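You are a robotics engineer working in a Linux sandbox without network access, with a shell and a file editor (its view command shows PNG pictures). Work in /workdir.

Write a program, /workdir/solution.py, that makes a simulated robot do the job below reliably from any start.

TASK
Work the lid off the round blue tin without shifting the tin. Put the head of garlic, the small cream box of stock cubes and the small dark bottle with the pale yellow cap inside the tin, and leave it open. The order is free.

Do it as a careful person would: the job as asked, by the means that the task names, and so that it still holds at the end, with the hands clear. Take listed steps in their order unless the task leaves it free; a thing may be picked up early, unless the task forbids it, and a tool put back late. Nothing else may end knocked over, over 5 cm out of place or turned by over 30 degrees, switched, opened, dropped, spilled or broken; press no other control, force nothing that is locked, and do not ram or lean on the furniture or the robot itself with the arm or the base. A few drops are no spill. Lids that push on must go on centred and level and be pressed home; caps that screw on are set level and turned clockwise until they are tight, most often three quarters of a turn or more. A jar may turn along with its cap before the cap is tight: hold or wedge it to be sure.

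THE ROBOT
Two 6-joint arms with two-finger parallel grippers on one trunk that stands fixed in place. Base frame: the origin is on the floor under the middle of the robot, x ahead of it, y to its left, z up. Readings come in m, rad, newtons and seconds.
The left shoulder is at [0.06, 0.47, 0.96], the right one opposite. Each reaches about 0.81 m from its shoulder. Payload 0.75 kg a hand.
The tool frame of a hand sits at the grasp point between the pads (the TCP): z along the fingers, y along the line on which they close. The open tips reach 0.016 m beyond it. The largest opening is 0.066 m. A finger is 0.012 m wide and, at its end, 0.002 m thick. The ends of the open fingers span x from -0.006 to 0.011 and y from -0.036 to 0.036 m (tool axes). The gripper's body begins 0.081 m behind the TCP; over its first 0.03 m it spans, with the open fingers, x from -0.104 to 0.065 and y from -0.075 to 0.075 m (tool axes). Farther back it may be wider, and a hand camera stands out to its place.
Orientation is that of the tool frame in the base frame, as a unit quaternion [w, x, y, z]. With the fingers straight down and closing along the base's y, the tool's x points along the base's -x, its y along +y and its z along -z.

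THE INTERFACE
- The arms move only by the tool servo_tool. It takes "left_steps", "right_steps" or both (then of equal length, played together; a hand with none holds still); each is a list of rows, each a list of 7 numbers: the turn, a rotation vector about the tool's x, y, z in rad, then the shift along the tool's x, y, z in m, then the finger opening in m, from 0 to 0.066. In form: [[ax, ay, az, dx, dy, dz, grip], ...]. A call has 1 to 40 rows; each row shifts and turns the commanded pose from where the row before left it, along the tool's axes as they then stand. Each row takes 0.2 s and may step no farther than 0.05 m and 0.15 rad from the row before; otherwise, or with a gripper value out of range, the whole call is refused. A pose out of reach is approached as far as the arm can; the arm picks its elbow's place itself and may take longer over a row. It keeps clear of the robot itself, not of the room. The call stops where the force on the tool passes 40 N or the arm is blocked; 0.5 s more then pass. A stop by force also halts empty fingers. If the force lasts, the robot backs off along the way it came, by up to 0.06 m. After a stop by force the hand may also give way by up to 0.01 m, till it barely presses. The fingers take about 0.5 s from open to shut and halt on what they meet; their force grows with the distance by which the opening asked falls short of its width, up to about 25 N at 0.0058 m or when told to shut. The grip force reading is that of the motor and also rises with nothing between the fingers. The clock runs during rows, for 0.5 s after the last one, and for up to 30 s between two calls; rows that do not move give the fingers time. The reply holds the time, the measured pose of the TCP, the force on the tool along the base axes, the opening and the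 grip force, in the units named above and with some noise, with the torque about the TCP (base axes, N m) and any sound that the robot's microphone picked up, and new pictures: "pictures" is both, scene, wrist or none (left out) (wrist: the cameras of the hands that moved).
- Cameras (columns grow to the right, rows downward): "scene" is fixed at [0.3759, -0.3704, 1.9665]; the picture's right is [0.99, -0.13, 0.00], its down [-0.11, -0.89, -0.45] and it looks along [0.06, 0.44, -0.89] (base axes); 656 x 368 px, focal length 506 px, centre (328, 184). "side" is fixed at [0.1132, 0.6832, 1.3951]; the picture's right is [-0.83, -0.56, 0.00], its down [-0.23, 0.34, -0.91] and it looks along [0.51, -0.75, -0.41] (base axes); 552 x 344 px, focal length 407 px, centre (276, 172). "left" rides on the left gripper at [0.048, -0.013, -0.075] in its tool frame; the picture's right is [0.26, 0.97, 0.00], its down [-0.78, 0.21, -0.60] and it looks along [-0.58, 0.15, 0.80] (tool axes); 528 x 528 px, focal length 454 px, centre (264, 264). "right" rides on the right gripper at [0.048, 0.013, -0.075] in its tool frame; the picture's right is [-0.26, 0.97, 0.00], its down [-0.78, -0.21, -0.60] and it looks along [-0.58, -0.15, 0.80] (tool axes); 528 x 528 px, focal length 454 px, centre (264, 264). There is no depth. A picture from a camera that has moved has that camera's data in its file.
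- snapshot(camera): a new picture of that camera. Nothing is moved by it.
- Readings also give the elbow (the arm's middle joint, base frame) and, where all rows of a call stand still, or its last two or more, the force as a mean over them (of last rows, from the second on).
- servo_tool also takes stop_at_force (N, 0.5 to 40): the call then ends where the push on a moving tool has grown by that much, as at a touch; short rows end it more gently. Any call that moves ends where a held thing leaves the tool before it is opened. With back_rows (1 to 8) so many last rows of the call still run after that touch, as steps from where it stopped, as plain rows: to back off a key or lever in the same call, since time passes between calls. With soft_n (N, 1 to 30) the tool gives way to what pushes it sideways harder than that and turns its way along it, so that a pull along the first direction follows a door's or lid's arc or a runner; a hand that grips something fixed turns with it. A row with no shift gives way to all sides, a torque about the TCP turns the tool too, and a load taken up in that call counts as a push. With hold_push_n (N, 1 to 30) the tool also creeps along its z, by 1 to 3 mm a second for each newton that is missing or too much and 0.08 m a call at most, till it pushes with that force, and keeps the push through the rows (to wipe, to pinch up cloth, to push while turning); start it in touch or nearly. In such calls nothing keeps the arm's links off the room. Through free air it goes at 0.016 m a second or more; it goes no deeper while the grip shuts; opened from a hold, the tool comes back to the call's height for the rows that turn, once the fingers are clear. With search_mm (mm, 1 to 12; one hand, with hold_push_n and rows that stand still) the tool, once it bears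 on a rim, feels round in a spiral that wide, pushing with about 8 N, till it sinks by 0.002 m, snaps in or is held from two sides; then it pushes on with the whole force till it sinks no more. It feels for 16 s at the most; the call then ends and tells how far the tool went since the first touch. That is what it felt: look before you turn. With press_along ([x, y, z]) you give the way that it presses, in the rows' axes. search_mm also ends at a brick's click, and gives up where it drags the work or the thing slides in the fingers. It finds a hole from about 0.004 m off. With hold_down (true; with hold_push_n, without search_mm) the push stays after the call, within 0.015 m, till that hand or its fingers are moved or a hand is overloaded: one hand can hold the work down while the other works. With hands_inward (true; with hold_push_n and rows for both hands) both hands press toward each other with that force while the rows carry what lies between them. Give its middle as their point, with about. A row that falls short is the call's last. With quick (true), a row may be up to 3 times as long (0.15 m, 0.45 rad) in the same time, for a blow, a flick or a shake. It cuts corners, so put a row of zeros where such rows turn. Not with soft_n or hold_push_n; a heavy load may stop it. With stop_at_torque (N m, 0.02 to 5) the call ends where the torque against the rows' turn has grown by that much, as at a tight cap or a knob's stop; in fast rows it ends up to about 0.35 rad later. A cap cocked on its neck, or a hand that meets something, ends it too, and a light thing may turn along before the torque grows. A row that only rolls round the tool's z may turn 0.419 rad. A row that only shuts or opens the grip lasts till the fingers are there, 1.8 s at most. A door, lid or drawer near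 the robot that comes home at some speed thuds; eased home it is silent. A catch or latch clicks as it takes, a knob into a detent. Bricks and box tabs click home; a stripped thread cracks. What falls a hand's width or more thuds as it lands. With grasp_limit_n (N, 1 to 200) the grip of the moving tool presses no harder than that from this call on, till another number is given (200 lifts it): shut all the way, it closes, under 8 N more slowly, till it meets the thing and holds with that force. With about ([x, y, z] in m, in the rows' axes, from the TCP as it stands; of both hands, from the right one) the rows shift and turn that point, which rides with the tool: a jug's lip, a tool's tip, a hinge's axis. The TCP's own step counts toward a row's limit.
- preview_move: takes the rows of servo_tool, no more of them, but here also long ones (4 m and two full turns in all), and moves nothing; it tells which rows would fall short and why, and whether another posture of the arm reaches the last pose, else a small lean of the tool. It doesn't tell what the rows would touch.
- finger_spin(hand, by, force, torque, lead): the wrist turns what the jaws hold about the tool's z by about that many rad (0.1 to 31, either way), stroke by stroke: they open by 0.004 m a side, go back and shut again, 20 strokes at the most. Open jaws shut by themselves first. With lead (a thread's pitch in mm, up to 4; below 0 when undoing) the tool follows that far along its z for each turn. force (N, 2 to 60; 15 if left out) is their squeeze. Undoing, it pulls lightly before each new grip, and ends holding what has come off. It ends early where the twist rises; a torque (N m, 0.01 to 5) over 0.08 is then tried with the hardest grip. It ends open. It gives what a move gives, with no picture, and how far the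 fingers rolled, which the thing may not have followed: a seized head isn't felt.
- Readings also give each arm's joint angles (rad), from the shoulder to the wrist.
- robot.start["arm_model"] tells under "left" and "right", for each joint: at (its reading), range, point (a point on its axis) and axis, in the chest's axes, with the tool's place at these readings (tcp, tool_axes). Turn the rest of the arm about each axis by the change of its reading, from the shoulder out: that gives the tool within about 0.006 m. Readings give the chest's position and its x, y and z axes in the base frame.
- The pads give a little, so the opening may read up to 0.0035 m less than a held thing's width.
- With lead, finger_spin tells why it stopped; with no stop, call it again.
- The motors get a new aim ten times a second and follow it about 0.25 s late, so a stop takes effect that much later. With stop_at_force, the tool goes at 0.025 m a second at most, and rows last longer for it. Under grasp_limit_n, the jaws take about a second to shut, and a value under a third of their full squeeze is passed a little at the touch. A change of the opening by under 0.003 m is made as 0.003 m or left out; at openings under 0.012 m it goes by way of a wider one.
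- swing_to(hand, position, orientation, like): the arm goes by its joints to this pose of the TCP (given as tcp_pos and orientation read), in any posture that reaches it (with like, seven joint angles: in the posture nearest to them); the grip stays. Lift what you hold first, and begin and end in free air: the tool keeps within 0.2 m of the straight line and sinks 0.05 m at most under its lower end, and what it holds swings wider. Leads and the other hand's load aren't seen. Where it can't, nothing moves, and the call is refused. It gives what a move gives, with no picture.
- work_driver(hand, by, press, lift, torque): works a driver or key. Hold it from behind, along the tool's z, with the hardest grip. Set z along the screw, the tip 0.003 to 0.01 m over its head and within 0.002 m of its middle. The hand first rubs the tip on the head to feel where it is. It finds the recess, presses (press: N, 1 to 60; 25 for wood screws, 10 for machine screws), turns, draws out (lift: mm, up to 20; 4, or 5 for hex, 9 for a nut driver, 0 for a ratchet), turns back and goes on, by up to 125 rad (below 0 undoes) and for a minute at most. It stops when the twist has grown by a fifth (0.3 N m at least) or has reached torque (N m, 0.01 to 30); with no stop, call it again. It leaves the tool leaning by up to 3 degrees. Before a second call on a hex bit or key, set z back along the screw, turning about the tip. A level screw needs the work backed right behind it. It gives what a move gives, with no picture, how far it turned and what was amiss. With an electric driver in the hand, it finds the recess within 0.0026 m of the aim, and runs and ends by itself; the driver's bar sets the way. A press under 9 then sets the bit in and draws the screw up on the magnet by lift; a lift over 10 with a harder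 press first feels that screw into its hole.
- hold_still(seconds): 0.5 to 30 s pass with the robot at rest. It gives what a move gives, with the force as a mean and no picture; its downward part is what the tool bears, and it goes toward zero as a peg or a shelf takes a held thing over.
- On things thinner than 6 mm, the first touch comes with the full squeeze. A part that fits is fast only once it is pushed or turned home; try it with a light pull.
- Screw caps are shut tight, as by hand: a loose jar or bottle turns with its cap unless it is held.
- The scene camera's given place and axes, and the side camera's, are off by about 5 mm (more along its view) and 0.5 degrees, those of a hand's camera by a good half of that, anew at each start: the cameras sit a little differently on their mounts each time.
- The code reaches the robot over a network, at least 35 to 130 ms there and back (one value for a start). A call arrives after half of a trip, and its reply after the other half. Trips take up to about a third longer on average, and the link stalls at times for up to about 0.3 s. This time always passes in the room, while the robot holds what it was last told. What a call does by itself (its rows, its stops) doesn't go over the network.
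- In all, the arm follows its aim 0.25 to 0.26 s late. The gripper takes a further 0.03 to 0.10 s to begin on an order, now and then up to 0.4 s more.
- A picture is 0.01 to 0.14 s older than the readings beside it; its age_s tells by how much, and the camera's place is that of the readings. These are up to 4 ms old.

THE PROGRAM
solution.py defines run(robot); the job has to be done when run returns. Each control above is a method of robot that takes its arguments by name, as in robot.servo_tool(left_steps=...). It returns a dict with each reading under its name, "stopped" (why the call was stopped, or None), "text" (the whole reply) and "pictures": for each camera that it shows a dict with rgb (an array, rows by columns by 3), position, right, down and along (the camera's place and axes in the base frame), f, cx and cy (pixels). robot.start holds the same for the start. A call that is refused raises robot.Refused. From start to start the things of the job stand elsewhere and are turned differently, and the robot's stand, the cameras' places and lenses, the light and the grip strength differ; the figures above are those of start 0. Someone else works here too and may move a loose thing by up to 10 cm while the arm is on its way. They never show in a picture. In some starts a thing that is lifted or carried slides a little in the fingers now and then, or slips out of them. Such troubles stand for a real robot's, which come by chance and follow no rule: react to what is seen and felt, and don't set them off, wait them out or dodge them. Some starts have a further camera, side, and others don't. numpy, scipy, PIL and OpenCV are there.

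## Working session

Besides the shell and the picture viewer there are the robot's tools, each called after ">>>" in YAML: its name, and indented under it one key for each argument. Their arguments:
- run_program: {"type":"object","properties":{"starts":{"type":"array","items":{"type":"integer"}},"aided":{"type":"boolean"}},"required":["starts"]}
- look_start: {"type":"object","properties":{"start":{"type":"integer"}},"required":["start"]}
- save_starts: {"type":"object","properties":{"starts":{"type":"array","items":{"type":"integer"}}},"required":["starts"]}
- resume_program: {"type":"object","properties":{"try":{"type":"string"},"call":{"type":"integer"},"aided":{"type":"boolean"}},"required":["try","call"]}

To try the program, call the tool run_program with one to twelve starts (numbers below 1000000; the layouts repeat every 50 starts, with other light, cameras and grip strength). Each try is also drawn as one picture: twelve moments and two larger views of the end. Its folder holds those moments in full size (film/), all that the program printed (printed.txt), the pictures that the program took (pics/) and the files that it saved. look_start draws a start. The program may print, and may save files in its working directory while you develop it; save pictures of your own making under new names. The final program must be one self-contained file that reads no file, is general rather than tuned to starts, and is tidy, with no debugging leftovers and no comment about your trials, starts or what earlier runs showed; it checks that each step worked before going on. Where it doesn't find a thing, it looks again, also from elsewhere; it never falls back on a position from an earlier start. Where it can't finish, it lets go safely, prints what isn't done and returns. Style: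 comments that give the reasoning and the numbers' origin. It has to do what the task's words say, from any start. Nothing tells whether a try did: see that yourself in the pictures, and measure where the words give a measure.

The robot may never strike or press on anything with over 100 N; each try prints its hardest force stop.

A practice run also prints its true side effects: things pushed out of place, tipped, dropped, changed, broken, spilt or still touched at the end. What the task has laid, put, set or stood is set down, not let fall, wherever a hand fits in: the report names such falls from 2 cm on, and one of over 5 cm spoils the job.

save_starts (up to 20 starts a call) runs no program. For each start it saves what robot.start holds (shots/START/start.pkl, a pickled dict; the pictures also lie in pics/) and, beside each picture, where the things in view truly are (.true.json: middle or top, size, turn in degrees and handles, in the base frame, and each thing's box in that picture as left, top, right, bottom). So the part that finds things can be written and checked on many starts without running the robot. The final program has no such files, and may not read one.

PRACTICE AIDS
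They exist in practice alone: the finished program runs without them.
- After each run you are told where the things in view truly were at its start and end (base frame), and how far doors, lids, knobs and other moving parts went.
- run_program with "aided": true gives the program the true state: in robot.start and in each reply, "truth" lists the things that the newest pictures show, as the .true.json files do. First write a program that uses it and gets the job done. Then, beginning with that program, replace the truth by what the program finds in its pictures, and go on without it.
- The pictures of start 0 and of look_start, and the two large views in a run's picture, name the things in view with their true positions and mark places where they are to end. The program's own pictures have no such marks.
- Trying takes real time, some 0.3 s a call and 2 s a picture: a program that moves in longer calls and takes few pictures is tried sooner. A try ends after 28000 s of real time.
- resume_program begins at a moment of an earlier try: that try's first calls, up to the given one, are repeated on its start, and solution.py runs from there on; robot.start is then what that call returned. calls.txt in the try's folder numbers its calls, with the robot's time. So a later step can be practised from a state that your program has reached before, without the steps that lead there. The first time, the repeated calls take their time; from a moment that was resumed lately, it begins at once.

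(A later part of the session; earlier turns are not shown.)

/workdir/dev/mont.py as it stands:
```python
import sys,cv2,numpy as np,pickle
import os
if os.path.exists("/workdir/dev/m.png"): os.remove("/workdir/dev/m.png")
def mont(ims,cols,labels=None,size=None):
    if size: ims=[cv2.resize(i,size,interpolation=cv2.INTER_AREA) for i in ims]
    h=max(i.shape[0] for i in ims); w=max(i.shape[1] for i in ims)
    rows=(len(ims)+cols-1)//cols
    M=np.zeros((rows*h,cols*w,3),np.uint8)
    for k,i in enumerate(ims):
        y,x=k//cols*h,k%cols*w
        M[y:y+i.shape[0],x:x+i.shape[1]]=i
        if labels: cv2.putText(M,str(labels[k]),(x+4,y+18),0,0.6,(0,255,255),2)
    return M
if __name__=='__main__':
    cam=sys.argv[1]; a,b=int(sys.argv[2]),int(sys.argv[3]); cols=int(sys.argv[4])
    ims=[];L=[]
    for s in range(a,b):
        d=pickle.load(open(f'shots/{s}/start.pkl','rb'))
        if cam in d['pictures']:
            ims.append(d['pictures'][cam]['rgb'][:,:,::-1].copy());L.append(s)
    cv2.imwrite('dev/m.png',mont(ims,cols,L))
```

```bash
cd /workdir && cat src/b_arm.py
```

```text
# ---------------------------------------------------------------------------------- the arms

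# Link lengths and the kink of the upper arm follow from robot.start["arm_model"].
SHOULDER = {"left": np.array([0.06, 0.47, 0.96]), "right": np.array([0.06, -0.47, 0.96])}
SIGNS = {"left": np.array([-1, 1, 1, -1, 1, -1]), "right": np.ones(6)}
UPPER_ARM, FOREARM, HAND, KINK = 0.30594, 0.3, 0.1997, 0.1974
# Planning limits: the wrist stays 6 mm short of full stretch, and its joints about 0.1 rad
# inside their ranges, which leaves room for the calibration and for the friction lead.
STRETCH, WRIST_BEND, WRIST_ROLL = 0.600, 2.10, 2.9


def forward(side, q):
    """The TCP's position and axes for six joint angles."""
    swing = about(2, q[0])
    fore = swing @ about(1, q[1] + q[2])
    axes = fore @ about(2, q[3]) @ about(1, q[4]) @ about(2, q[5])
    elbow = SHOULDER[side] + swing @ about(1, q[1] + KINK)[:, 2] * UPPER_ARM
    return elbow + fore[:, 2] * FOREARM + axes[:, 2] * HAND, axes


def inverse(side, pos, axes):
    """Joint angles (elbow up) for one pose or an array of them, and whether they are in reach."""
    wrist = pos - axes[..., 2] * HAND - SHOULDER[side]
    span = np.linalg.norm(wrist, axis=-1)
    cosine = (np.minimum(span, STRETCH + 0.002) ** 2 - UPPER_ARM ** 2 - FOREARM ** 2)
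    bend = np.arccos(np.clip(cosine / (2 * UPPER_ARM * FOREARM), -1, 1))
    swing = np.arctan2(wrist[..., 1], wrist[..., 0])
    lift = (np.arctan2(np.hypot(wrist[..., 0], wrist[..., 1]), wrist[..., 2])
            - np.arctan2(FOREARM * np.sin(bend), UPPER_ARM + FOREARM * np.cos(bend)))
    rest = np.swapaxes(about(2, swing) @ about(1, lift + bend), -1, -2) @ axes
    q = np.stack([swing, lift - KINK, bend + KINK,
                  np.arctan2(rest[..., 1, 2], rest[..., 0, 2]),
                  np.arccos(np.clip(rest[..., 2, 2], -1, 1)),
                  np.arctan2(rest[..., 2, 1], -rest[..., 2, 0])], axis=-1)
    fine = ((span <= STRETCH) & (q[..., 4] < WRIST_BEND)
            & (np.abs(q[..., 3]) < WRIST_ROLL) & (np.abs(q[..., 5]) < WRIST_ROLL))
    return q, fine


def between(a, b, step=0.03, angle=0.09):
    """Poses from a (left out) to b. The wrist goes straight, so it stays within reach."""
    swing = turn_between(a[1], b[1])
    wrist_a, wrist_b = a[0] - a[1][:, 2] * HAND, b[0] - b[1][:, 2] * HAND
    n = int(np.ceil(max(np.linalg.norm(b[0] - a[0]) / step, np.linalg.norm(swing) / angle, 1e-6)))
    part = np.arange(1, n + 1)[:, None] / n
    axes = turn(part * swing) @ a[1]
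    return list(zip(wrist_a + part * (wrist_b - wrist_a) + axes[..., 2] * HAND, axes))


class Arm:
    """One arm, moved and read in true coordinates.

    Two errors lie between a command and the fingertips. Friction makes each joint stop short
    of its aim, so commands lead the wanted path by that much. And the joints are read a few
    degrees off, which calibrate() measures with the hand's camera.
    """

    def __init__(self, robot, side):
        self.robot, self.side = robot, side
        self.offset, self.shift = np.zeros(6), np.zeros(3)
        self.eye_error = np.zeros(3)
        self.opening = OPEN
        self.take(robot.start)
        self.aim = forward(side, self.joints)
        self.way = np.zeros(6)
        self.trim = np.zeros(6)

    def take(self, reply):
        q = reply[self.side + "_joint angles"]
        self.joints = np.delete(q, 2) * SIGNS[self.side]
        self.width = reply[self.side + "_width"]
        self.stopped, self.text = reply.get("stopped"), reply.get("text", "")

    def pose(self):
        pos, axes = forward(self.side, self.joints + self.offset)
        return pos + self.shift, axes

    def heading(self, point):
        d = point - SHOULDER[self.side]
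        return np.arctan2(d[..., 1], d[..., 0])

    def reaches(self, pos, axes):
        return inverse(self.side, pos - self.shift, axes)[1]

    def lean(self, pos, axes):
        """Bring poses into reach by swinging the fingers away from the shoulder."""
        pos, axes = np.broadcast_arrays(np.asarray(pos)[..., None], axes)
        pos, axes = pos[..., 0], axes.copy()
        out = np.cross(pos - SHOULDER[self.side], UP)
        out /= np.linalg.norm(out, axis=-1, keepdims=True)
        flat_pos, flat_out, flat = pos.reshape(-1, 3), out.reshape(-1, 3), axes.reshape(-1, 3, 3)
        left = np.arange(len(flat))
        for _ in range(30):
            left = left[~self.reaches(flat_pos[left], flat[left])]
            if not len(left):
                break
            flat[left] = turn(0.03 * flat_out[left]) @ flat[left]
        return pos, axes

    def pull_in(self, pos, axes):
        """Bring poses into reach by moving them level toward the shoulder, then by leaning."""
        wrist = pos - self.shift - axes[..., 2] * HAND - SHOULDER[self.side]
        room = np.sqrt(np.maximum((STRETCH - 0.001) ** 2 - wrist[..., 2:] ** 2, 0.01))
        excess = np.maximum(1 - room / np.linalg.norm(wrist[..., :2], axis=-1, keepdims=True), 0)
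        return self.lean(pos - excess * wrist * [1, 1, 0], axes)

    def lag(self, q, way):
        """Where the joints rest relative to their aim after moving the given ways (rad).

        Both parts were measured by moving each joint to and fro; the shoulder's grow with
        the reach, as its load does.
        """
        far = apart(forward(self.side, q)[0], SHOULDER[self.side]) - 0.36
        sag = np.array([0, 2 + 50 * far, 1 - 15 * far, 0, 2 + 15 * far, 0])
        friction = np.array([2.5, 15.5 + 21 * far, 8.5, 4, 4.5, 3])
        return (sag - way * friction) / 1000

    def send(self, rows, **options):
        for k in range(0, len(rows), 40):
            self.take(self.robot.servo_tool(**{self.side + "_steps": rows[k:k + 40]}, **options))
            if self.stopped:
                self.aim = forward(self.side, self.joints)
                self.way, self.trim = np.zeros(6), np.zeros(6)
                return False
        return True

    def follow(self, poses, step=0.03):
        """Go through the poses; False if the robot stopped on the way."""
        rows, q, last = [], self.joints, self.pose()
        for pose in poses:
            for pos, axes in between(last, pose, step):
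                goal = inverse(self.side, pos - self.shift, axes)[0] - self.offset
                goal[4] = min(goal[4], WRIST_BEND + 0.07)
                # A joint that has under 3 mrad to go is led only in part, so it does not hunt.
                self.way = np.clip(self.way + (goal - q) / 0.003, -1, 1)
                q = goal
                pos, axes = forward(self.side, q - self.lag(q, self.way))
                aim = pos - self.trim[:3], turn(-self.trim[3:]) @ axes
                for pos, axes in between(self.aim, aim, 0.045, 0.14):
                    rows.append([*(self.aim[1].T @ turn_between(self.aim[1], axes)).tolist(),
                                 *(self.aim[1].T @ (pos - self.aim[0])).tolist(), self.opening])
                    self.aim = pos, axes
            last = pose
        return self.send(rows + [[0.0] * 6 + [self.opening]])

    def settle(self, pose, across=0.0015):
        """Take out what is left of the error, in free air. Up and down the shoulder's friction
        is large, and steps under 2.5 mm do not move it. Free moves end within 1 cm, so a hand
        that stays higher than that rests on something and must not be pushed on."""
        for _ in range(2):
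            miss = self.pose()[0] - pose[0]
            if miss[2] > 0.011:
                return False
            if np.linalg.norm(miss[:2]) < across and abs(miss[2]) < 0.0025:
                break
            led = forward(self.side, self.joints - self.lag(self.joints, self.way))
            trim = np.r_[led[0] - self.aim[0], turn_between(self.aim[1], led[1])]
            self.trim = np.clip(trim, -0.02, 0.02)
            if not self.follow([pose]):
                return False
        return True

    def grip(self, opening, **options):
        self.opening = float(np.clip(opening, 0.0, OPEN))
        self.send([[0.0] * 6 + [self.opening]] * 2, **options)
        return self.width

    def swing(self, pos, axes):
        """Go by the joints to a pose as it is read; the aim then starts anew from the reading."""
        x, y, z, w = Rotation.from_matrix(axes).as_quat()
        like = np.insert(inverse(self.side, pos, axes)[0] * SIGNS[self.side], 2, 0.0)
        self.take(self.robot.swing_to(hand=self.side, position=pos.tolist(),
                                      orientation=[w, x, y, z], like=like.tolist()))
        self.aim = forward(self.side, self.joints)
        self.way, self.trim = np.zeros(6), np.zeros(6)

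    def look(self):
        """A picture from the hand, placed where the camera truly is."""
        view = View(self.robot.snapshot(camera=self.side)["pictures"][self.side])
        pos, axes = forward(self.side, self.joints)
        view.joints = self.joints
        view.mount = (view.eye - pos) @ axes, view.axes @ axes
        self.place(view)
        view.hide_fingers(self.width)
        return view

    def place(self, view):
        pos, axes = forward(self.side, view.joints + self.offset)
        view.hand = pos + self.shift, axes
        view.eye = view.hand[0] + axes @ (view.mount[0] - self.eye_error)
        view.axes = view.mount[1] @ axes.T
```

```bash
cd /workdir && cat src/c_vision.py
```

```text
# ------------------------------------------------------------------------------ the pictures

# The outline of an open finger's end in tool axes, and the wider part behind it.
FINGER = np.array([[0.0168, 0.0572, -0.030], [0.0088, 0.0333, 0.016],
                   [-0.0014, 0.0333, 0.016], [-0.0175, 0.0377, -0.030]])
FINGER_ROOT = np.array([[0.026, 0.060, -0.050], [0.026, 0.039, -0.050],
                        [-0.030, 0.039, -0.058], [-0.030, 0.060, -0.058]])


def blur(image, sigma):
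    return cv2.GaussianBlur(image, (0, 0), sigma)


class View:
    """A picture with its camera. Colours are kept as logarithms, so that shade only changes
    the light and a colour cast only adds a constant to the two tints."""

    def __init__(self, picture):
        self.rgb = picture["rgb"]
        self.eye = np.array(picture["position"], float)
        self.axes = np.array([picture["right"], picture["down"], picture["along"]], float)
        self.f = picture["f"]
        self.centre = np.array([picture["cx"], picture["cy"]]) - 0.5
        self.smooth = blur(self.rgb.astype(np.float32), 0.8)
        logs = np.log(self.smooth + 6)
        self.light = logs.mean(axis=2)
        self.red = logs[..., 0] - logs[..., 1]
        self.yellow = logs[..., 1] - logs[..., 2]
        self.free = np.ones(self.light.shape, np.float32)

    def project(self, points):
        local = (np.asarray(points) - self.eye) @ self.axes.T
        return self.centre + self.f * local[..., :2] / np.maximum(local[..., 2:], 1e-3)

    def ray(self, pixels):
        d = (np.asarray(pixels, float) - self.centre) / self.f
        d = d @ self.axes[:2] + self.axes[2]
        return d / np.linalg.norm(d, axis=-1, keepdims=True)

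    def on_level(self, pixels, z):
        d = self.ray(pixels)
        return self.eye + d * (z - self.eye[2]) / np.minimum(d[..., 2:], -1e-3)

    def sample(self, image, pixels):
        """Values of an image at the pixels; zero outside the picture."""
        pixels = np.asarray(pixels, np.float32)
        rows = pixels.reshape(-1, pixels.shape[-2], 2)
        return cv2.remap(image, rows, None, cv2.INTER_LINEAR).reshape(pixels.shape[:-1])

    def hide(self, points, margin=2):
        hull = cv2.convexHull(np.clip(self.project(points), -4000, 4000).astype(np.int32))
        cv2.fillConvexPoly(self.free, hull, 0)
        cv2.polylines(self.free, [hull], True, 0, 2 * margin + 1)

    def hide_fingers(self, width):
        self.free[:] = 1
        finger = np.vstack([FINGER, FINGER_ROOT]) + [0, (width - OPEN) / 2, 0]
        for side in (1, -1):
            self.hide(self.hand[0] + (finger * [1, side, 1]) @ self.hand[1].T)


def rings(profile, n=48):
    """Points on a body of revolution, from its (radius, height) pairs."""
    a = np.arange(n) * 2 * np.pi / n
    return np.vstack([np.c_[r * np.cos(a), r * np.sin(a), np.full(n, z)] for r, z in profile])


def along_line(view, pos, axes, corners, spacing=4.0):
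    """Evenly spread points on a line of the body, with their outward normals in the picture."""
    px = view.project(pos + corners @ axes.T)
    length = np.r_[0, np.cumsum(np.linalg.norm(np.diff(px, axis=0), axis=1))]
    count = int(np.clip(length[-1] / spacing, 24, 240))
    at = (np.arange(count) + 0.5) * length[-1] / count
    k = np.clip(np.searchsorted(length, at) - 1, 0, len(px) - 2)
    part = ((at - length[k]) / (length[k + 1] - length[k] + 1e-9))[:, None]
    d = px[k + 1] - px[k]
    d /= np.linalg.norm(d, axis=1, keepdims=True) + 1e-9
    return corners[k] + part * (corners[k + 1] - corners[k]), np.c_[d[:, 1], -d[:, 0]]


def silhouette(body):
    """The outline of a convex body, as a function of the view and the body's pose."""
    def outline(view, pos, axes):
        px = view.project(pos + body @ axes.T).astype(np.float32)
        hull = cv2.convexHull(px, returnPoints=False).ravel()
        return along_line(view, pos, axes, body[np.r_[hull, hull[0]]])
    return outline


def finger_outline(view, pos, axes):
    parts = [along_line(view, pos, axes, line, 3) for line in (FINGER[::-1], FINGER * [1, -1, 1])]
    return np.vstack([p[0] for p in parts]), np.vstack([p[1] for p in parts])


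def find_edges(view, feature, px, normals, reach):
    """Along each normal: how far off the steepest fall of the feature lies, and how deep it is."""
    side = int(np.clip(reach / 3, 2, 5))
    steps = np.arange(-reach - side, reach + side + 1)
    grid = px[:, None] + steps[None, :, None] * normals[:, None]
    kernel = np.r_[np.arange(1, side + 1), 0, -np.arange(side, 0, -1)].astype(np.float32)
    kernel /= kernel[:side].sum()
    free = cv2.erode(view.sample(view.free, grid), np.ones((1, 2 * side + 1)))[:, side:-side] > 0.99
    fall = cv2.filter2D(view.sample(feature, grid), -1, kernel[None])[:, side:-side] * free
    best = np.argmax(fall * (1 - 0.3 * (steps[side:-side] / reach) ** 2), axis=1)
    i, k = np.arange(len(px)), np.clip(best, 1, 2 * reach - 1)
    a, b, c = fall[i, k - 1], fall[i, k], fall[i, k + 1]
    fine = np.clip(0.5 * (a - c) / np.minimum(a - 2 * b + c, -1e-6), -1, 1)
    return k + fine - reach, fall[i, best], free[:, reach]


class Fit:
    """Moves an outline onto the edges of a feature image that is high inside the thing.

    spread says how far the pose may be off (three shifts, three turns); the search narrows
    through reaches (pixels); a fall of the feature by step counts as a full edge.
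    """

    def __init__(self, view, feature, outline, pos, axes, spread, reaches, step=0.3):
        spread, x = np.asarray(spread, float), np.zeros(6)

        def pose(x):
            return pos + x[:3] * spread[:3], turn(x[3:] * spread[3:]) @ axes

        def pixels(x):
            p, r = pose(x)
            return view.project(p + points @ r.T)

        def across(x):
            return (pixels(x) * normals).sum(axis=1)

        for reach in reaches:
            points, normals = outline(view, *pose(x))
            off, fall, seen = find_edges(view, feature, pixels(x), normals, reach)
            edges = pixels(x) + off[:, None] * normals
            goal, trust = across(x) + off, ramp(fall, 0.3 * step, step)
            for scale in np.geomspace(reach, max(1.0, reach / 6), 5):
                now = across(x)
                slope = np.stack([(across(x + 1e-3 * e) - now) / 1e-3 for e in np.eye(6)], axis=1)
                weight = trust / (1 + ((goal - now) / scale) ** 2) ** 2 / (2.0 + scale) ** 2
                x = x + np.linalg.solve(slope.T @ (slope * weight[:, None]) + np.eye(6),
                                        slope.T @ (weight * (goal - now)) - x)
        hit = trust * (np.abs(goal - across(x)) < 2.5) * seen
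        self.pos, self.axes = pose(x)
        self.quality = hit.sum() / max(seen.sum(), 1)
        self.seen = seen.mean()
        self.edges = edges[hit > 0.2]


LID_OUTLINE = silhouette(rings([(LID_RADIUS, 0.0)], 96))


def lid_feature(view):
    """Blue minus red, 1 on the lid's top. The walls get less light and come to about 0.4."""
    blue = view.smooth[..., 2] - view.smooth[..., 0]
    top = blue[(view.yellow < -0.35) & (view.free > 0)]
    return np.clip(blue / max(np.percentile(top, 70) if top.size else 0, 40), 0.15, 1.0).astype(np.float32)


def fit_lid(view, centre, spread=0.03, tip=0.06):
    return Fit(view, lid_feature(view), LID_OUTLINE, centre, np.eye(3),
               [spread] * 3 + [tip, tip, 0], (70, 50, 30, 16, 8, 4, 4))


def find_eye_error(views):
    """The camera sits up to 3 mm off its given place; the fingertips in its pictures show it."""
    found = []
    for view in views:
        view.free[:] = 1
        dark = 1 - ramp(np.log(view.smooth.max(axis=2) + 6), 4.1, 4.9)
        fit = Fit(view, dark, finger_outline, *view.hand, [0.004] * 3 + [0] * 3, (40, 30, 16, 8, 4))
        if fit.quality > 0.6:
            found.append((fit.pos - view.hand[0]) @ view.hand[1])
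    return np.median(found, axis=0) if found else np.zeros(3)


def calibrate(arm, views, centre):
    """Find the joint offsets with which all views show the lid level and at the given centre."""
    sights = []
    for view in views:
        fit = fit_lid(view, centre)
        if fit.quality > 0.45 and fit.seen > 0.4:
            sights.append((view, fit.edges))
    if len(sights) < 3:
        return False
    # Expected sizes: 2 to 3 degrees a joint, and the scene camera's error for the centre.
    spread = np.array([0.02, 0.015, 0.015, 0.045, 0.03, 0.045, 0.008, 0.008, 0.004])

    def misses(x):
        arm.offset, arm.shift = np.split(x * spread, [6])
        parts = [x]
        for view, edges in sights:
            arm.place(view)
            out = view.on_level(edges, centre[2]) - centre
            out /= np.linalg.norm(out, axis=1, keepdims=True)
            rim = centre + LID_RADIUS * out
            tangent = view.project(rim + 0.001 * np.cross(UP, out)) - view.project(rim)
            normal = tangent[:, ::-1] * [1, -1] / np.linalg.norm(tangent, axis=1, keepdims=True)
            # The points of one outline err together: a view counts as six of one pixel each.
            parts.append(((edges - view.project(rim)) * normal).sum(axis=1) * np.sqrt(6 / len(edges)))
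        return np.concatenate(parts)

    best = least_squares(misses, np.r_[arm.offset, arm.shift] / spread).x
    arm.miss = np.sqrt(np.sum(misses(best)[9:] ** 2) / (6 * len(sights)))
    return arm.miss < 4.0
```

```bash
cd /workdir && cat src/c_things.py src/d_plan.py
```

```text
# -------------------------------------------------------------------------------- the things

class Thing:
    """A thing of the job. pos is its middle, axes how it is turned."""

    tips, tip_cost, shorts = (0.0,), 0.0, (0.0,)
    crowding, slot_cost = 10.0, 15.0

    def __init__(self):
        self.pos, self.axes = None, np.eye(3)

    def held(self, pos, axes):
        """Its pose in the axes of a hand that shuts on it there; the jaws centre it."""
        return ((self.pos - pos) @ axes) * [1, 0, 1], axes.T @ self.axes, axes


class Garlic(Thing):
    name = "head of garlic"
    width, opening, release, squeeze = 0.046, OPEN, 0.057, 14
    hull = rings([(0.010, -0.023), (0.020, -0.016), (0.024, -0.004), (0.020, 0.009), (0.004, 0.023)], 10)
    slot = np.radians(240)
    tilts = np.arange(0.2, 0.75, 0.1)
    tips, tip_cost, shorts = np.arange(0.1, -0.5, -0.05), 0.5, (0.0, 0.005, 0.01, 0.014)

    def solid(self):
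        return Solid(self.pos, 0.025, self.pos[2] + 0.02)

    def grasps(self, arm, tilt):
        aside, roll = grid(np.arange(-0.9, 0.91, 0.15), np.arange(-1.2, 1.21, 0.4))
        axes = tool_axes(arm.heading(self.pos) + aside, tilt, roll)
        return self.pos - 0.002 * UP - axes @ [0.002, 0, 0.009], axes, 0.5 * aside ** 2 + roll ** 2


class Box(Thing):
    name = "box of stock cubes"
    half = np.array([0.035, 0.015, 0.025])
    width, opening, release, squeeze = 0.030, 0.058, 0.042, 12
    hull = np.array(grid([-1, -0.5, 0, 0.5, 1], [-1, 1], [-1, 0, 1])).T * half
    slot, slot_cost = np.radians(115), 40.0
    tilts = np.arange(0.0, 0.65, 0.1)
    tips, tip_cost, shorts = (0.0, -0.07, 0.07, -0.14, 0.14), 5.0, (0.0, 0.005, 0.01)

    def solid(self):
        return Solid(self.pos, 0.0, self.pos[2] + 0.025, self.half[:2], np.arctan2(self.axes[1, 0], self.axes[0, 0]))

    def grasps(self, arm, tilt):
        flip, sway, ahead = grid([0, np.pi], np.arange(-0.4, 0.41, 0.05), [0.0, 0.008, 0.016])
        heading = np.arctan2(self.axes[1, 0], self.axes[0, 0]) + flip
        axes = about(2, heading) @ about(0, sway) @ tool_axes(0.0, tilt)
        point = self.pos + 0.017 * UP + ahead[:, None] * about(2, heading)[..., 0]
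        aside = 1 - np.cos(heading - arm.heading(self.pos))
        return point - axes @ [0.002, 0, 0.007], axes, 8 * np.abs(sway) + 0.3 * aside + 20 * ahead


class Bottle(Thing):
    name = "bottle of vanilla essence"
    width, opening, release, squeeze = 0.020, 0.048, 0.042, 200
    hull = rings([(0.019, -0.055), (0.019, -0.035), (0.019, -0.012), (0.019, 0.012), (0.0105, 0.055)], 10)
    slot = 0.0
    tilts = np.arange(0.3, 1.2, 0.05)
    tips, tip_cost = (0.0, -0.05, 0.05), 20.0
    crowding = 60.0

    def solid(self):
        return Solid(self.pos, 0.019, self.pos[2] + 0.055)

    def grasps(self, arm, tilt):
        aside = np.arange(-0.8, 0.81, 0.1)
        axes = tool_axes(arm.heading(self.pos) + aside, tilt)
        return self.pos + 0.046 * UP - axes @ [0.002, 0, 0.004], axes, 0.5 * aside ** 2


# ------------------------------------------------------------------------------- the planning

def along(corners, spacing):
    """Points along a line through the corners."""
    corners = np.asarray(corners, float)
    return np.vstack([np.linspace(a, b, int(np.linalg.norm(b - a) / spacing) + 2)[:-1]
                      for a, b in zip(corners, corners[1:])] + [corners[-1:]])


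def hand_points(opening):
    """Points on those edges of the hand that can come near something, in tool axes."""
    finger = np.vstack([along([[0.009, 0.003, 0.016], [0.019, 0.019, -0.035], [0.028, 0.019, -0.06]], 0.009),
                        along([[-0.003, 0.003, 0.016], [-0.019, 0.019, -0.035], [-0.03, 0.019, -0.06]], 0.012),
                        along([[0.009, 0.0, 0.016], [0.028, 0.0, -0.058]], 0.009)]) + [0, opening / 2, 0]
    half = np.vstack([finger,
                      along([[0.03, 0.0, -0.075], [0.03, 0.075, -0.075], [-0.03, 0.075, -0.075]], 0.015),
                      along([[0.04, 0.025, -0.073], [0.065, 0.025, -0.078], [0.065, 0.008, -0.078]], 0.012),
                      along([[0.065, 0.02, -0.095], [0.065, 0.02, -0.14], [0.04, 0.02, -0.22]], 0.025),
                      along([[-0.05, 0.03, -0.085], [-0.11, 0.03, -0.095], [-0.11, 0.03, -0.14]], 0.02)])
    return np.vstack([half, half * [1, -1, 1]])


class Solid:
    """Something that stands on the counter: a rounded rectangle up to a height. A hollow one
    is a wall 24 mm thick, so that a hand which cuts through it has points well inside it."""

    def __init__(self, centre, radius, top, half=(0.0, 0.0), heading=0.0, hollow=False):
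        self.centre, self.radius, self.top = np.asarray(centre)[:2], radius, top
        self.half, self.axes, self.hollow = np.asarray(half), about(2, heading)[:2, :2], hollow

    def distance(self, points):
        out = np.maximum(np.abs((points[..., :2] - self.centre) @ self.axes) - self.half, 0)
        side = np.hypot(out[..., 0], out[..., 1]) - self.radius
        if self.hollow:
            side = np.abs(side + 0.012) - 0.012
        above = points[..., 2] - self.top
        return np.hypot(np.maximum(side, 0), np.maximum(above, 0)) + np.minimum(np.maximum(side, above), 0)


def carried(points, pos, axes):
    """Where points given in tool axes lie, for each of an array of poses."""
    return pos[..., None, :] + points @ np.swapaxes(axes, -1, -2)


def room(points, solids):
    """The least distance to any solid, for each entry along the first axis."""
    points = points.reshape(len(points), -1, 3)
    return np.min([solid.distance(points).min(axis=1) for solid in solids], axis=0)


def tightness(gap):
    """What a gap costs. Poses are good to about 3 mm, so the cost rises steeply below 1 cm."""
    return np.exp(np.minimum((0.008 - gap) / 0.004, 12)) + 0.5 * np.exp(-np.maximum(gap, 0) / 0.02)


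class Plan:
    """A way for one arm: poses from the highest to the one where the fingers shut or open."""

    def __init__(self, arm, pos, axes, cost, gap):
        self.arm, self.poses, self.cost, self.gap = arm, list(zip(pos, axes)), cost, gap


def cheapest(arm, pos, axes, cost, gap):
    k = np.argmin(cost)
    return Plan(arm, pos[k], axes[k], cost[k], gap[k])


def plan_pick(arm, thing, tilt, tin, solids):
    """The best way down to the thing with the given tilt of the hand, or None."""
    solids = solids + [Solid(tin, TIN_RADIUS, RIM)]
    pos, axes, cost = thing.grasps(arm, tilt)
    fine = arm.reaches(pos, axes) & arm.reaches(pos + 0.012 * UP, axes)
    if not fine.any():
        return None
    pos, axes, cost = pos[fine, None], axes[fine, None], cost[fine]
    # The way in starts 7.5 cm back, where the camera has the whole thing in view; the way up
    # with the thing goes as straight as the reach allows.
    back = axes @ [0.012, 0.0, -0.075]
    down = arm.pull_in(pos + back * np.array([[1.0], [0.4], [0.0]]) + UP * np.array([[0.0], [0.008], [0.0]]), axes)
    up = arm.pull_in(pos + UP * np.array([[0.0], [0.03], [0.06], [0.09], [0.12]]), axes)
    over = arm.pull_in(down[0][:, :1] + 0.05 * UP, down[1][:, :1])
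    hand = np.concatenate([carried(hand_points(thing.opening), *over), carried(hand_points(thing.opening), *down), carried(hand_points(thing.width), *up)], 1)
    load = thing.pos + thing.hull @ thing.axes.T + (up[0] - pos)[:, 1:, None]
    gap = np.minimum(room(hand, solids), hand[..., 2].min(axis=(1, 2)) - COUNTER + 0.004)
    # Jars and the cooker stand at the back and are not known one by one. So no part of the
    # hand should go farther back than the thing itself, nor come in from the side.
    behind = np.maximum((hand[..., 0] - thing.pos[0]).max(axis=(1, 2)) - 0.03, 0)
    cost = (cost + tightness(gap) + tightness(room(load, solids) + 0.005) + thing.crowding * behind
            + 1e3 * ~arm.reaches(*down).all(axis=1))
    return cheapest(arm, *down, cost, gap)


def plan_put(arm, thing, held, tin, solids):
    """The best way down into the tin. held is the thing's pose in tool axes, and the
    hand's axes that would leave it as it stood."""
    solids = solids + [Solid(tin, TIN_RADIUS + 0.022, RIM, hollow=True)]
    offset, twist, upright = held
    body = offset + thing.hull @ twist.T
    radius, angle, aside, tip, short = grid(np.arange(0.0, 0.06, 0.011), thing.slot + np.radians(np.arange(-120, 121, 15)),
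                                            np.arange(-0.4, 0.41, 0.2), thing.tips, thing.shorts)
    spot = tin[:2] + radius[:, None] * np.c_[np.cos(angle), np.sin(angle)]
    heading = arm.heading(np.c_[spot, 0 * radius]) + aside
    facing = np.arctan2(upright[0, 1] * -1, upright[1, 1])
    axes = about(2, heading) @ about(1, -tip) @ about(2, -facing) @ upright
    lowest = (body @ axes[:, 2].T).min(axis=0)
    pos = np.c_[spot - (axes @ offset)[:, :2], TIN_FLOOR - lowest + short]
    cost = (thing.tip_cost * np.abs(tip) + 0.5 * aside ** 2 + 150 * short
            + thing.slot_cost * apart(spot, tin + 0.05 * level(thing.slot)))
    fine = arm.reaches(pos, axes) & arm.reaches(pos + 0.015 * UP, axes)
    if not fine.any():
        return None
    # Only the likeliest places are worth the full check of the way down.
    keep, first = np.flatnonzero(fine), cost[fine]
    for points, count in ((body, 2500), (hand_points(thing.release), 60)):
        first = first + tightness(room(carried(points, pos[keep], axes[keep]), solids))
        order = np.argsort(first)[:count]
        keep, first = keep[order], first[order]
    rises = np.array([[RIM - TIN_FLOOR + 0.025], [0.085], [0.06], [0.04], [0.02], [0.0]])
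    way = arm.lean(pos[keep, None] + UP * rises, axes[keep, None])
    gaps = room(carried(hand_points(thing.release), *way), solids), room(carried(body, *way), solids)
    cost = cost[keep] + tightness(gaps[0]) + tightness(gaps[1]) + 1e3 * ~arm.reaches(*way).all(axis=1)
    plan = cheapest(arm, *way, cost, np.minimum(*gaps))
    plan.short = short[keep[np.argmin(cost)]]
    return plan
```

```bash
cd /workdir && cat src/e_job.py dev/hooks.py dev/d2.py
```

```text
# ----------------------------------------------------------------------------------- the job

TRAVEL = 1.09


def viewpoint(arm, point, distance, tilt=0.0, aside=0.0):
    """A pose from which the hand's camera sees the point in the free part of its picture,
    with the least tilt from the given one on that is in reach."""
    side = np.sign(SHOULDER[arm.side][1])
    sight = np.array([0.048, -0.013 * side, -0.075]) + distance * np.array([-0.41, 0.105 * side, 0.906])
    axes = tool_axes(arm.heading(point) + aside, np.arange(tilt, 1.2, 0.03))
    pos = point - axes @ sight
    k = np.argmax(arm.reaches(pos, axes))
    return arm.pull_in(pos[k], axes[k])


def parking(arm):
    pos = np.array([0.27, np.sign(SHOULDER[arm.side][1]) * 0.52, 1.17])
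    return pos, tool_axes(arm.heading(pos), 0.15)


def travel(arm, pose, height=TRAVEL, step=0.04):
    """Go to the pose; unless it is close by, go up first and cross at a safe height."""
    here = arm.pose()
    ends = [here, pose] if apart(here[0], pose[0]) > 0.02 else []
    way = [arm.pull_in(at_height(pos, height), axes) for pos, axes in ends if pos[2] < height - 0.005]
    return arm.follow(way + [pose], step)


def set_down(arm, pos, axes, beyond=True):
    """Lower the load in 5 mm steps to where it should touch. Forces drown in the joints'
    friction, but the arm is soft: at the touch the hand simply stays behind its command."""
    for above in (0.014, 0.009, 0.004, -0.001, -0.005)[:4 + beyond]:
        arm.follow([(pos + above * UP, axes)], 0.005)
        if arm.pose()[0][2] - (pos[2] + above) > 0.005:
            break
    return arm.pose()[0][2] - pos[2]


class Job:
    def __init__(self, robot):
        self.robot = robot
        self.left, self.right = self.arms = Arm(robot, "left"), Arm(robot, "right")
        self.things = [Box(), Garlic(), Bottle()]
        self.tin = self.lid = None

    def solids(self, but=None):
        found = [thing.solid() for thing in self.things if thing is not but and thing.pos is not None]
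        if self.lid is not None:
            found.append(Solid(self.lid, LID_RADIUS, self.lid[2] + 0.02))
        return found

    def park(self, arm):
        travel(arm, parking(arm))

    def calibrate(self, arm):
        views = []
        for distance, tilt, aside in ((0.26, 0.3, 0.45), (0.26, 0.3, -0.45), (0.27, 0.0, 0.0)):
            travel(arm, viewpoint(arm, self.tin, distance, tilt, aside))
            views.append(arm.look())
        arm.eye_error = find_eye_error(views)
        for view in views:
            arm.place(view)
            view.hide_fingers(arm.width)
        if not calibrate(arm, views, self.tin):
            raise GiveUp("no calibration")

    def open_tin(self):
        arm = self.left
        knob = at_height(self.tin, KNOB)
        axes = tool_axes(arm.heading(knob), np.arange(0.2, 1.2, 0.02))
        axes = axes[np.argmax(arm.reaches(knob - axes @ [0.002, 0, 0.007] + 0.035 * UP, axes))]
        pos = knob - axes @ [0.002, 0, 0.007]
        above = pos - 0.03 * axes[:, 2] + 0.01 * UP, axes
        travel(arm, above)
        arm.settle(above)
        arm.look()
        arm.follow([(pos, axes)], 0.01)
        arm.settle((pos, axes), 0.001)
        arm.grip(0.0, grasp_limit_n=200)
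        pos = arm.pose()[0]
        arm.follow([(pos + 0.03 * UP, axes)], 0.003)
        top = arm.pull_in(pos + 0.075 * UP, axes)
        arm.follow([top], 0.02)
        self.robot.snapshot(camera="scene")
        if 'biscuit tin' in TRUTH: print('tin', mm(np.array(TRUTH['biscuit tin']['centre']) - self.tin + [0, 0, 0.043]), arm.width, end=' ')
        spot = self.tin + [0.04, 0.50, COUNTER - (LID_TOP - LID_SKIRT)]
        axes = about(2, arm.heading(spot) - arm.heading(knob)) @ axes
        pos = at_height(spot, pos[2] + spot[2] - LID_TOP) - (axes @ [0.002, 0, 0.007]) * [1, 1, 0]
        arm.follow([(at_height(pos, top[0][2]), axes), (pos + 0.02 * UP, axes)])
        arm.settle((pos + 0.02 * UP, axes))
        print('lid down', mm(set_down(arm, pos, axes)), arm.width)
        arm.grip(0.05)
        arm.follow([(pos + 0.06 * UP, axes)], 0.02)
        arm.grip(OPEN)
        self.lid = spot

    def choose(self, thing, arms):
        best, solids = None, self.solids(thing)
        for arm in arms:
            for tilt in thing.tilts:
                pick = plan_pick(arm, thing, tilt, self.tin, solids)
                if pick is None or (best is not None and pick.cost > best.cost):
                    continue
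                put = plan_put(arm, thing, thing.held(*pick.poses[-1]), self.tin, solids)
                if put is not None:
                    pick.cost += put.cost
                    if best is None or pick.cost < best.cost:
                        best = pick
        return best

    def see(self, thing, view):
        o = LOG[-1]['T'].get(thing.name)
        if o is None: return False
        thing.pos, thing.axes = np.array(o['centre'], float), about(2, np.radians(o['yaw']))
        if o['tilt'] > 20 and thing.name != Garlic.name: raise GiveUp('tilted ' + str(o))
        return True

    def bring(self, thing):
        for attempt in range(4):
            self.see(thing, self.robot.snapshot(camera="scene"))
            if apart(thing.pos, self.tin) < 0.09: return
            arm = min(self.arms, key=lambda a: apart(thing.pos, SHOULDER[a.side]) - 0.05 * (a is self.left))
            for other in self.arms:
                if other is not arm and apart(other.pose()[0], parking(other)[0]) > 0.05:
                    self.park(other)
            arm.opening = OPEN
            travel(arm, viewpoint(arm, thing.pos, 0.27))
            was = thing.pos
            if not self.see(thing, arm.look()): continue
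            if apart(was, thing.pos) > 0.005: print('MOVED before far look', thing.name, mm(thing.pos - was))
            pick = self.choose(thing, [arm])
            travel(arm, pick.poses[0])
            arm.settle(pick.poses[0])
            was = thing.pos
            if not self.see(thing, arm.look()) or apart(was, thing.pos) > 0.005:
                print('MOVED before near look', thing.name, mm(thing.pos - was)); continue
            arm.opening = thing.opening
            arm.follow(pick.poses[1:], 0.015)
            arm.settle(pick.poses[-1])
            arm.grip(0.0, grasp_limit_n=thing.squeeze)
            pos, axes = arm.pose()
            held = thing.held(pos, axes); w0 = arm.width
            arm.follow([arm.pull_in(pos + h * UP, axes) for h in (0.012, 0.03, 0.06, 0.09, 0.12)], 0.02)
            arm.look()
            put = plan_put(arm, thing, held, self.tin, self.solids(thing))
            ok = arm.width > thing.width - 0.008 and arm.follow([put.poses[0]])
            if not ok or arm.width < thing.width - 0.008:
                print('LOST', thing.name, w0, arm.width, CLOCK); arm.look(); arm.grip(OPEN); self.park(arm); continue
            arm.settle(put.poses[0])
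            arm.look()
            o = TRUTH[thing.name]; P, A = arm.pose(); slid = (np.array(o['centre']) - P) @ A - held[0]
            pos, axes = put.poses[-1]
            for pose in put.poses[1:-1]:
                arm.follow([pose], 0.012)
                if arm.pose()[0][2] - pose[0][2] > 0.009: print('BLOCKED', mm(arm.pose()[0] - pose[0]), mm(pose[0] - pos)); break
            else: arm.settle(put.poses[-2])
            down = set_down(arm, pos, axes, put.short == 0)
            arm.look(); z = TRUTH[thing.name]['centre'][2]
            w1 = arm.width
            arm.grip(thing.release)
            arm.follow(put.poses[-2::-1], 0.015)
            arm.opening = OPEN
            travel(arm, viewpoint(arm, at_height(self.tin, 0.96), 0.30))
            self.see(thing, arm.look()); o = TRUTH[thing.name]
            dbg('PUT', thing.name[:6], 'w', w0, w1, 'gaps', mm([pick.gap, put.gap, put.short]), 'slid', mm(slid), 'down', mm(down), 'fell', mm(z - o['centre'][2]), 'tilt', o['tilt'], 'off', mm(thing.pos - pos - axes @ held[0]))
            return

    def do(self):
        for arm in self.arms:
            arm.swing(*parking(arm))
        self.robot.snapshot(camera="scene")
        self.tin = at_height((TRUTH.get('biscuit tin') or TRUTH['lid'])['centre'], LID_TOP)
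        for thing in self.things:
            self.see(thing, None)
        self.calibrate(self.right)
        travel(self.right, viewpoint(self.right, at_height(self.tin + [-0.06, -0.2, 0], COUNTER), 0.42)); self.right.look()
        self.park(self.right)
        for d in ([0.04, 0.48, 0], [0.06, 0.2, 0]):
            travel(self.left, viewpoint(self.left, at_height(self.tin + d, COUNTER), 0.42)); self.left.look()
        self.calibrate(self.left)
        self.open_tin()
        for thing in self.things:
            self.bring(thing)
        for arm in self.arms:
            self.park(arm)
        self.robot.snapshot(camera="scene")


def run(robot):
    try:
        Job(robot).do()
    except GiveUp as why:
        print("Not done:", why)


# ======== development hooks (not part of the final program) ========
import pickle as _pk, time as _tm
np.set_printoptions(precision=4, suppress=True, linewidth=220)
LOG = []; TRUTH = {}; _F = open('dbg.txt', 'w'); CLOCK = [0]
def dbg(*a): print(f'[{CLOCK[0]:.0f}]', *a, file=_F, flush=True)
def mm(x): return np.round(np.asarray(x) * 1000, 1)
def _truth(r):
    t = r.get('truth')
    if t is None: return {}
    if isinstance(t, dict): t = t['things']
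    t = {o['name']: o for o in t}; TRUTH.update(t); return t
class Spy:
    def __init__(s, robot):
        s._r = robot; s.start = robot.start; s.Refused = robot.Refused; _truth(robot.start); s.reply = robot.start
    def __getattr__(s, n):
        f = getattr(s._r, n)
        def g(**k):
            r = f(**k); t = _truth(r)
            if 'clock' in r: CLOCK[0] = r['clock']; s.reply = r
            if r.get('stopped'): print('STOP', CLOCK[0], n, r['stopped']); dbg('STOP', n, r['stopped'])
            if 'heard' in r.get('text', ''): dbg('HEARD', [l for l in r['text'].split('\n') if 'heard' in l])
            if n == 'snapshot':
                import inspect
                LOG.append(dict(cam=k['camera'], pic=r['pictures'][k['camera']], T=t, clock=CLOCK[0], tag='>'.join(f.function for f in inspect.stack()[1:5][::-1]),
                                last={a: b for a, b in s.reply.items() if a not in ('pictures', 'truth', 'text', 'arm_model')}))
            return r
        return g
_look = Arm.look
def look(self):
    v = _look(self); LOG[-1].update(offset=self.offset.copy(), shift=self.shift.copy(), eye_error=self.eye_error.copy(), joints=self.joints.copy(), width=self.width); return v
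Arm.look = look
_follow = Arm.follow
def follow(self, poses, *a, **k):
    ok = _follow(self, poses, *a, **k); p, R = self.pose()
    dbg('  go', self.side[0], mm(poses[-1][0]), 'tilt', round(float(np.degrees(np.arccos(-R[2, 2])))), 'err', mm(p - poses[-1][0]), np.round(np.degrees(turn_between(poses[-1][1], R)), 1), 'trim', mm(self.trim[:3]), 'w', self.width)
    return ok
Arm.follow = follow
_run = run
def run(robot):
    try: _run(Spy(robot))
    finally: _pk.dump(LOG, open('log.pkl', 'wb'))
import pickle,sys,glob,os,time
exec(''.join(open(f'/workdir/src/{n}.py').read() for n in os.environ.get('PARTS','a_head b_arm c_vision d_plan c_things').split()))
from mont import mont
np.set_printoptions(precision=4,suppress=True,linewidth=200)
def mm(x): return np.round(np.asarray(x)*1000,1)
class Stub:
    start={s+k:v for s in SHOULDER for k,v in (('_joint angles',[0,0,0,1,0,1,0]),('_width',.066))}
    def snapshot(s,camera): return {'pictures':{camera:s.pic}}
OLD=['006_start0','006_start1','006_start2']+[f'007_start{s}' for s in (5,8,11,14,17,18)]
def hand_view(arm,e):
    arm.robot.pic=e['pic']; arm.take(e['last']); return arm.look()
def load(r):
    L=pickle.load(open(f'runs/{r}/log.pkl','rb')); arms={s:Arm(Stub(),s) for s in SHOULDER}
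    if 'truth' in L[0]:
        cf=f'runs/{r}/cal.pkl'
        for e in L: e['T']={o['name']:o for o in e['truth']}
        if not os.path.exists(cf):
            C={}
            for s,a in arms.items():
                E=[e for e in L if e['cam']==s and e['tag']=='tin far']; vs=[hand_view(a,e) for e in E]
                a.eye_error=find_eye_error(vs)
                for v in vs: a.place(v); v.hide_fingers(OPEN)
                calibrate(a,vs,at_height(E[0]['T']['biscuit tin']['centre'],LID_TOP)); C[s]=a.offset,a.shift,a.eye_error
            pickle.dump(C,open(cf,'wb'))
        C=pickle.load(open(cf,'rb'))
        for e in L:
            if e['cam'] in arms: e['offset'],e['shift'],e['eye_error']=C[e['cam']]
    for e in L:
        e['run']=r
        if e['cam'] in arms:
            a=arms[e['cam']]; a.offset,a.shift,a.eye_error=e['offset'],e['shift'],e['eye_error']; e['v']=hand_view(a,e)
        else: e['v']=View(e['pic'])
    return L
def draw(view,im,outline,pos,rot,col=(0,255,0),k=1,o=(0,0),r=10):
    P,n=outline(view,pos,rot)
    for u in (view.project(pos+P@rot.T)-o+0.5)*k-0.5:
        if np.abs(u).max()<3000: cv2.circle(im,(int(u[0]*16),int(u[1]*16)),r,col,-1,cv2.LINE_AA,4)
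def crop(v,p,size,out=240):
    """crop around a 3D point; size in metres"""
    c=v.project(p); d=(p-v.eye)@v.axes[2]; k=out/(size*v.f/d); o=c-out/k/2
    M=np.array([[k,0,(-o[0]+0.5)*k-0.5],[0,k,(-o[1]+0.5)*k-0.5]])
    f=lambda img:cv2.warpAffine(img,M,(out,out),flags=cv2.INTER_LINEAR)
    return f(v.rgb[:,:,::-1].copy()),k,o,f
def tpose(o): return np.array(o['centre'],float),about(2,np.radians(o['yaw']))
```

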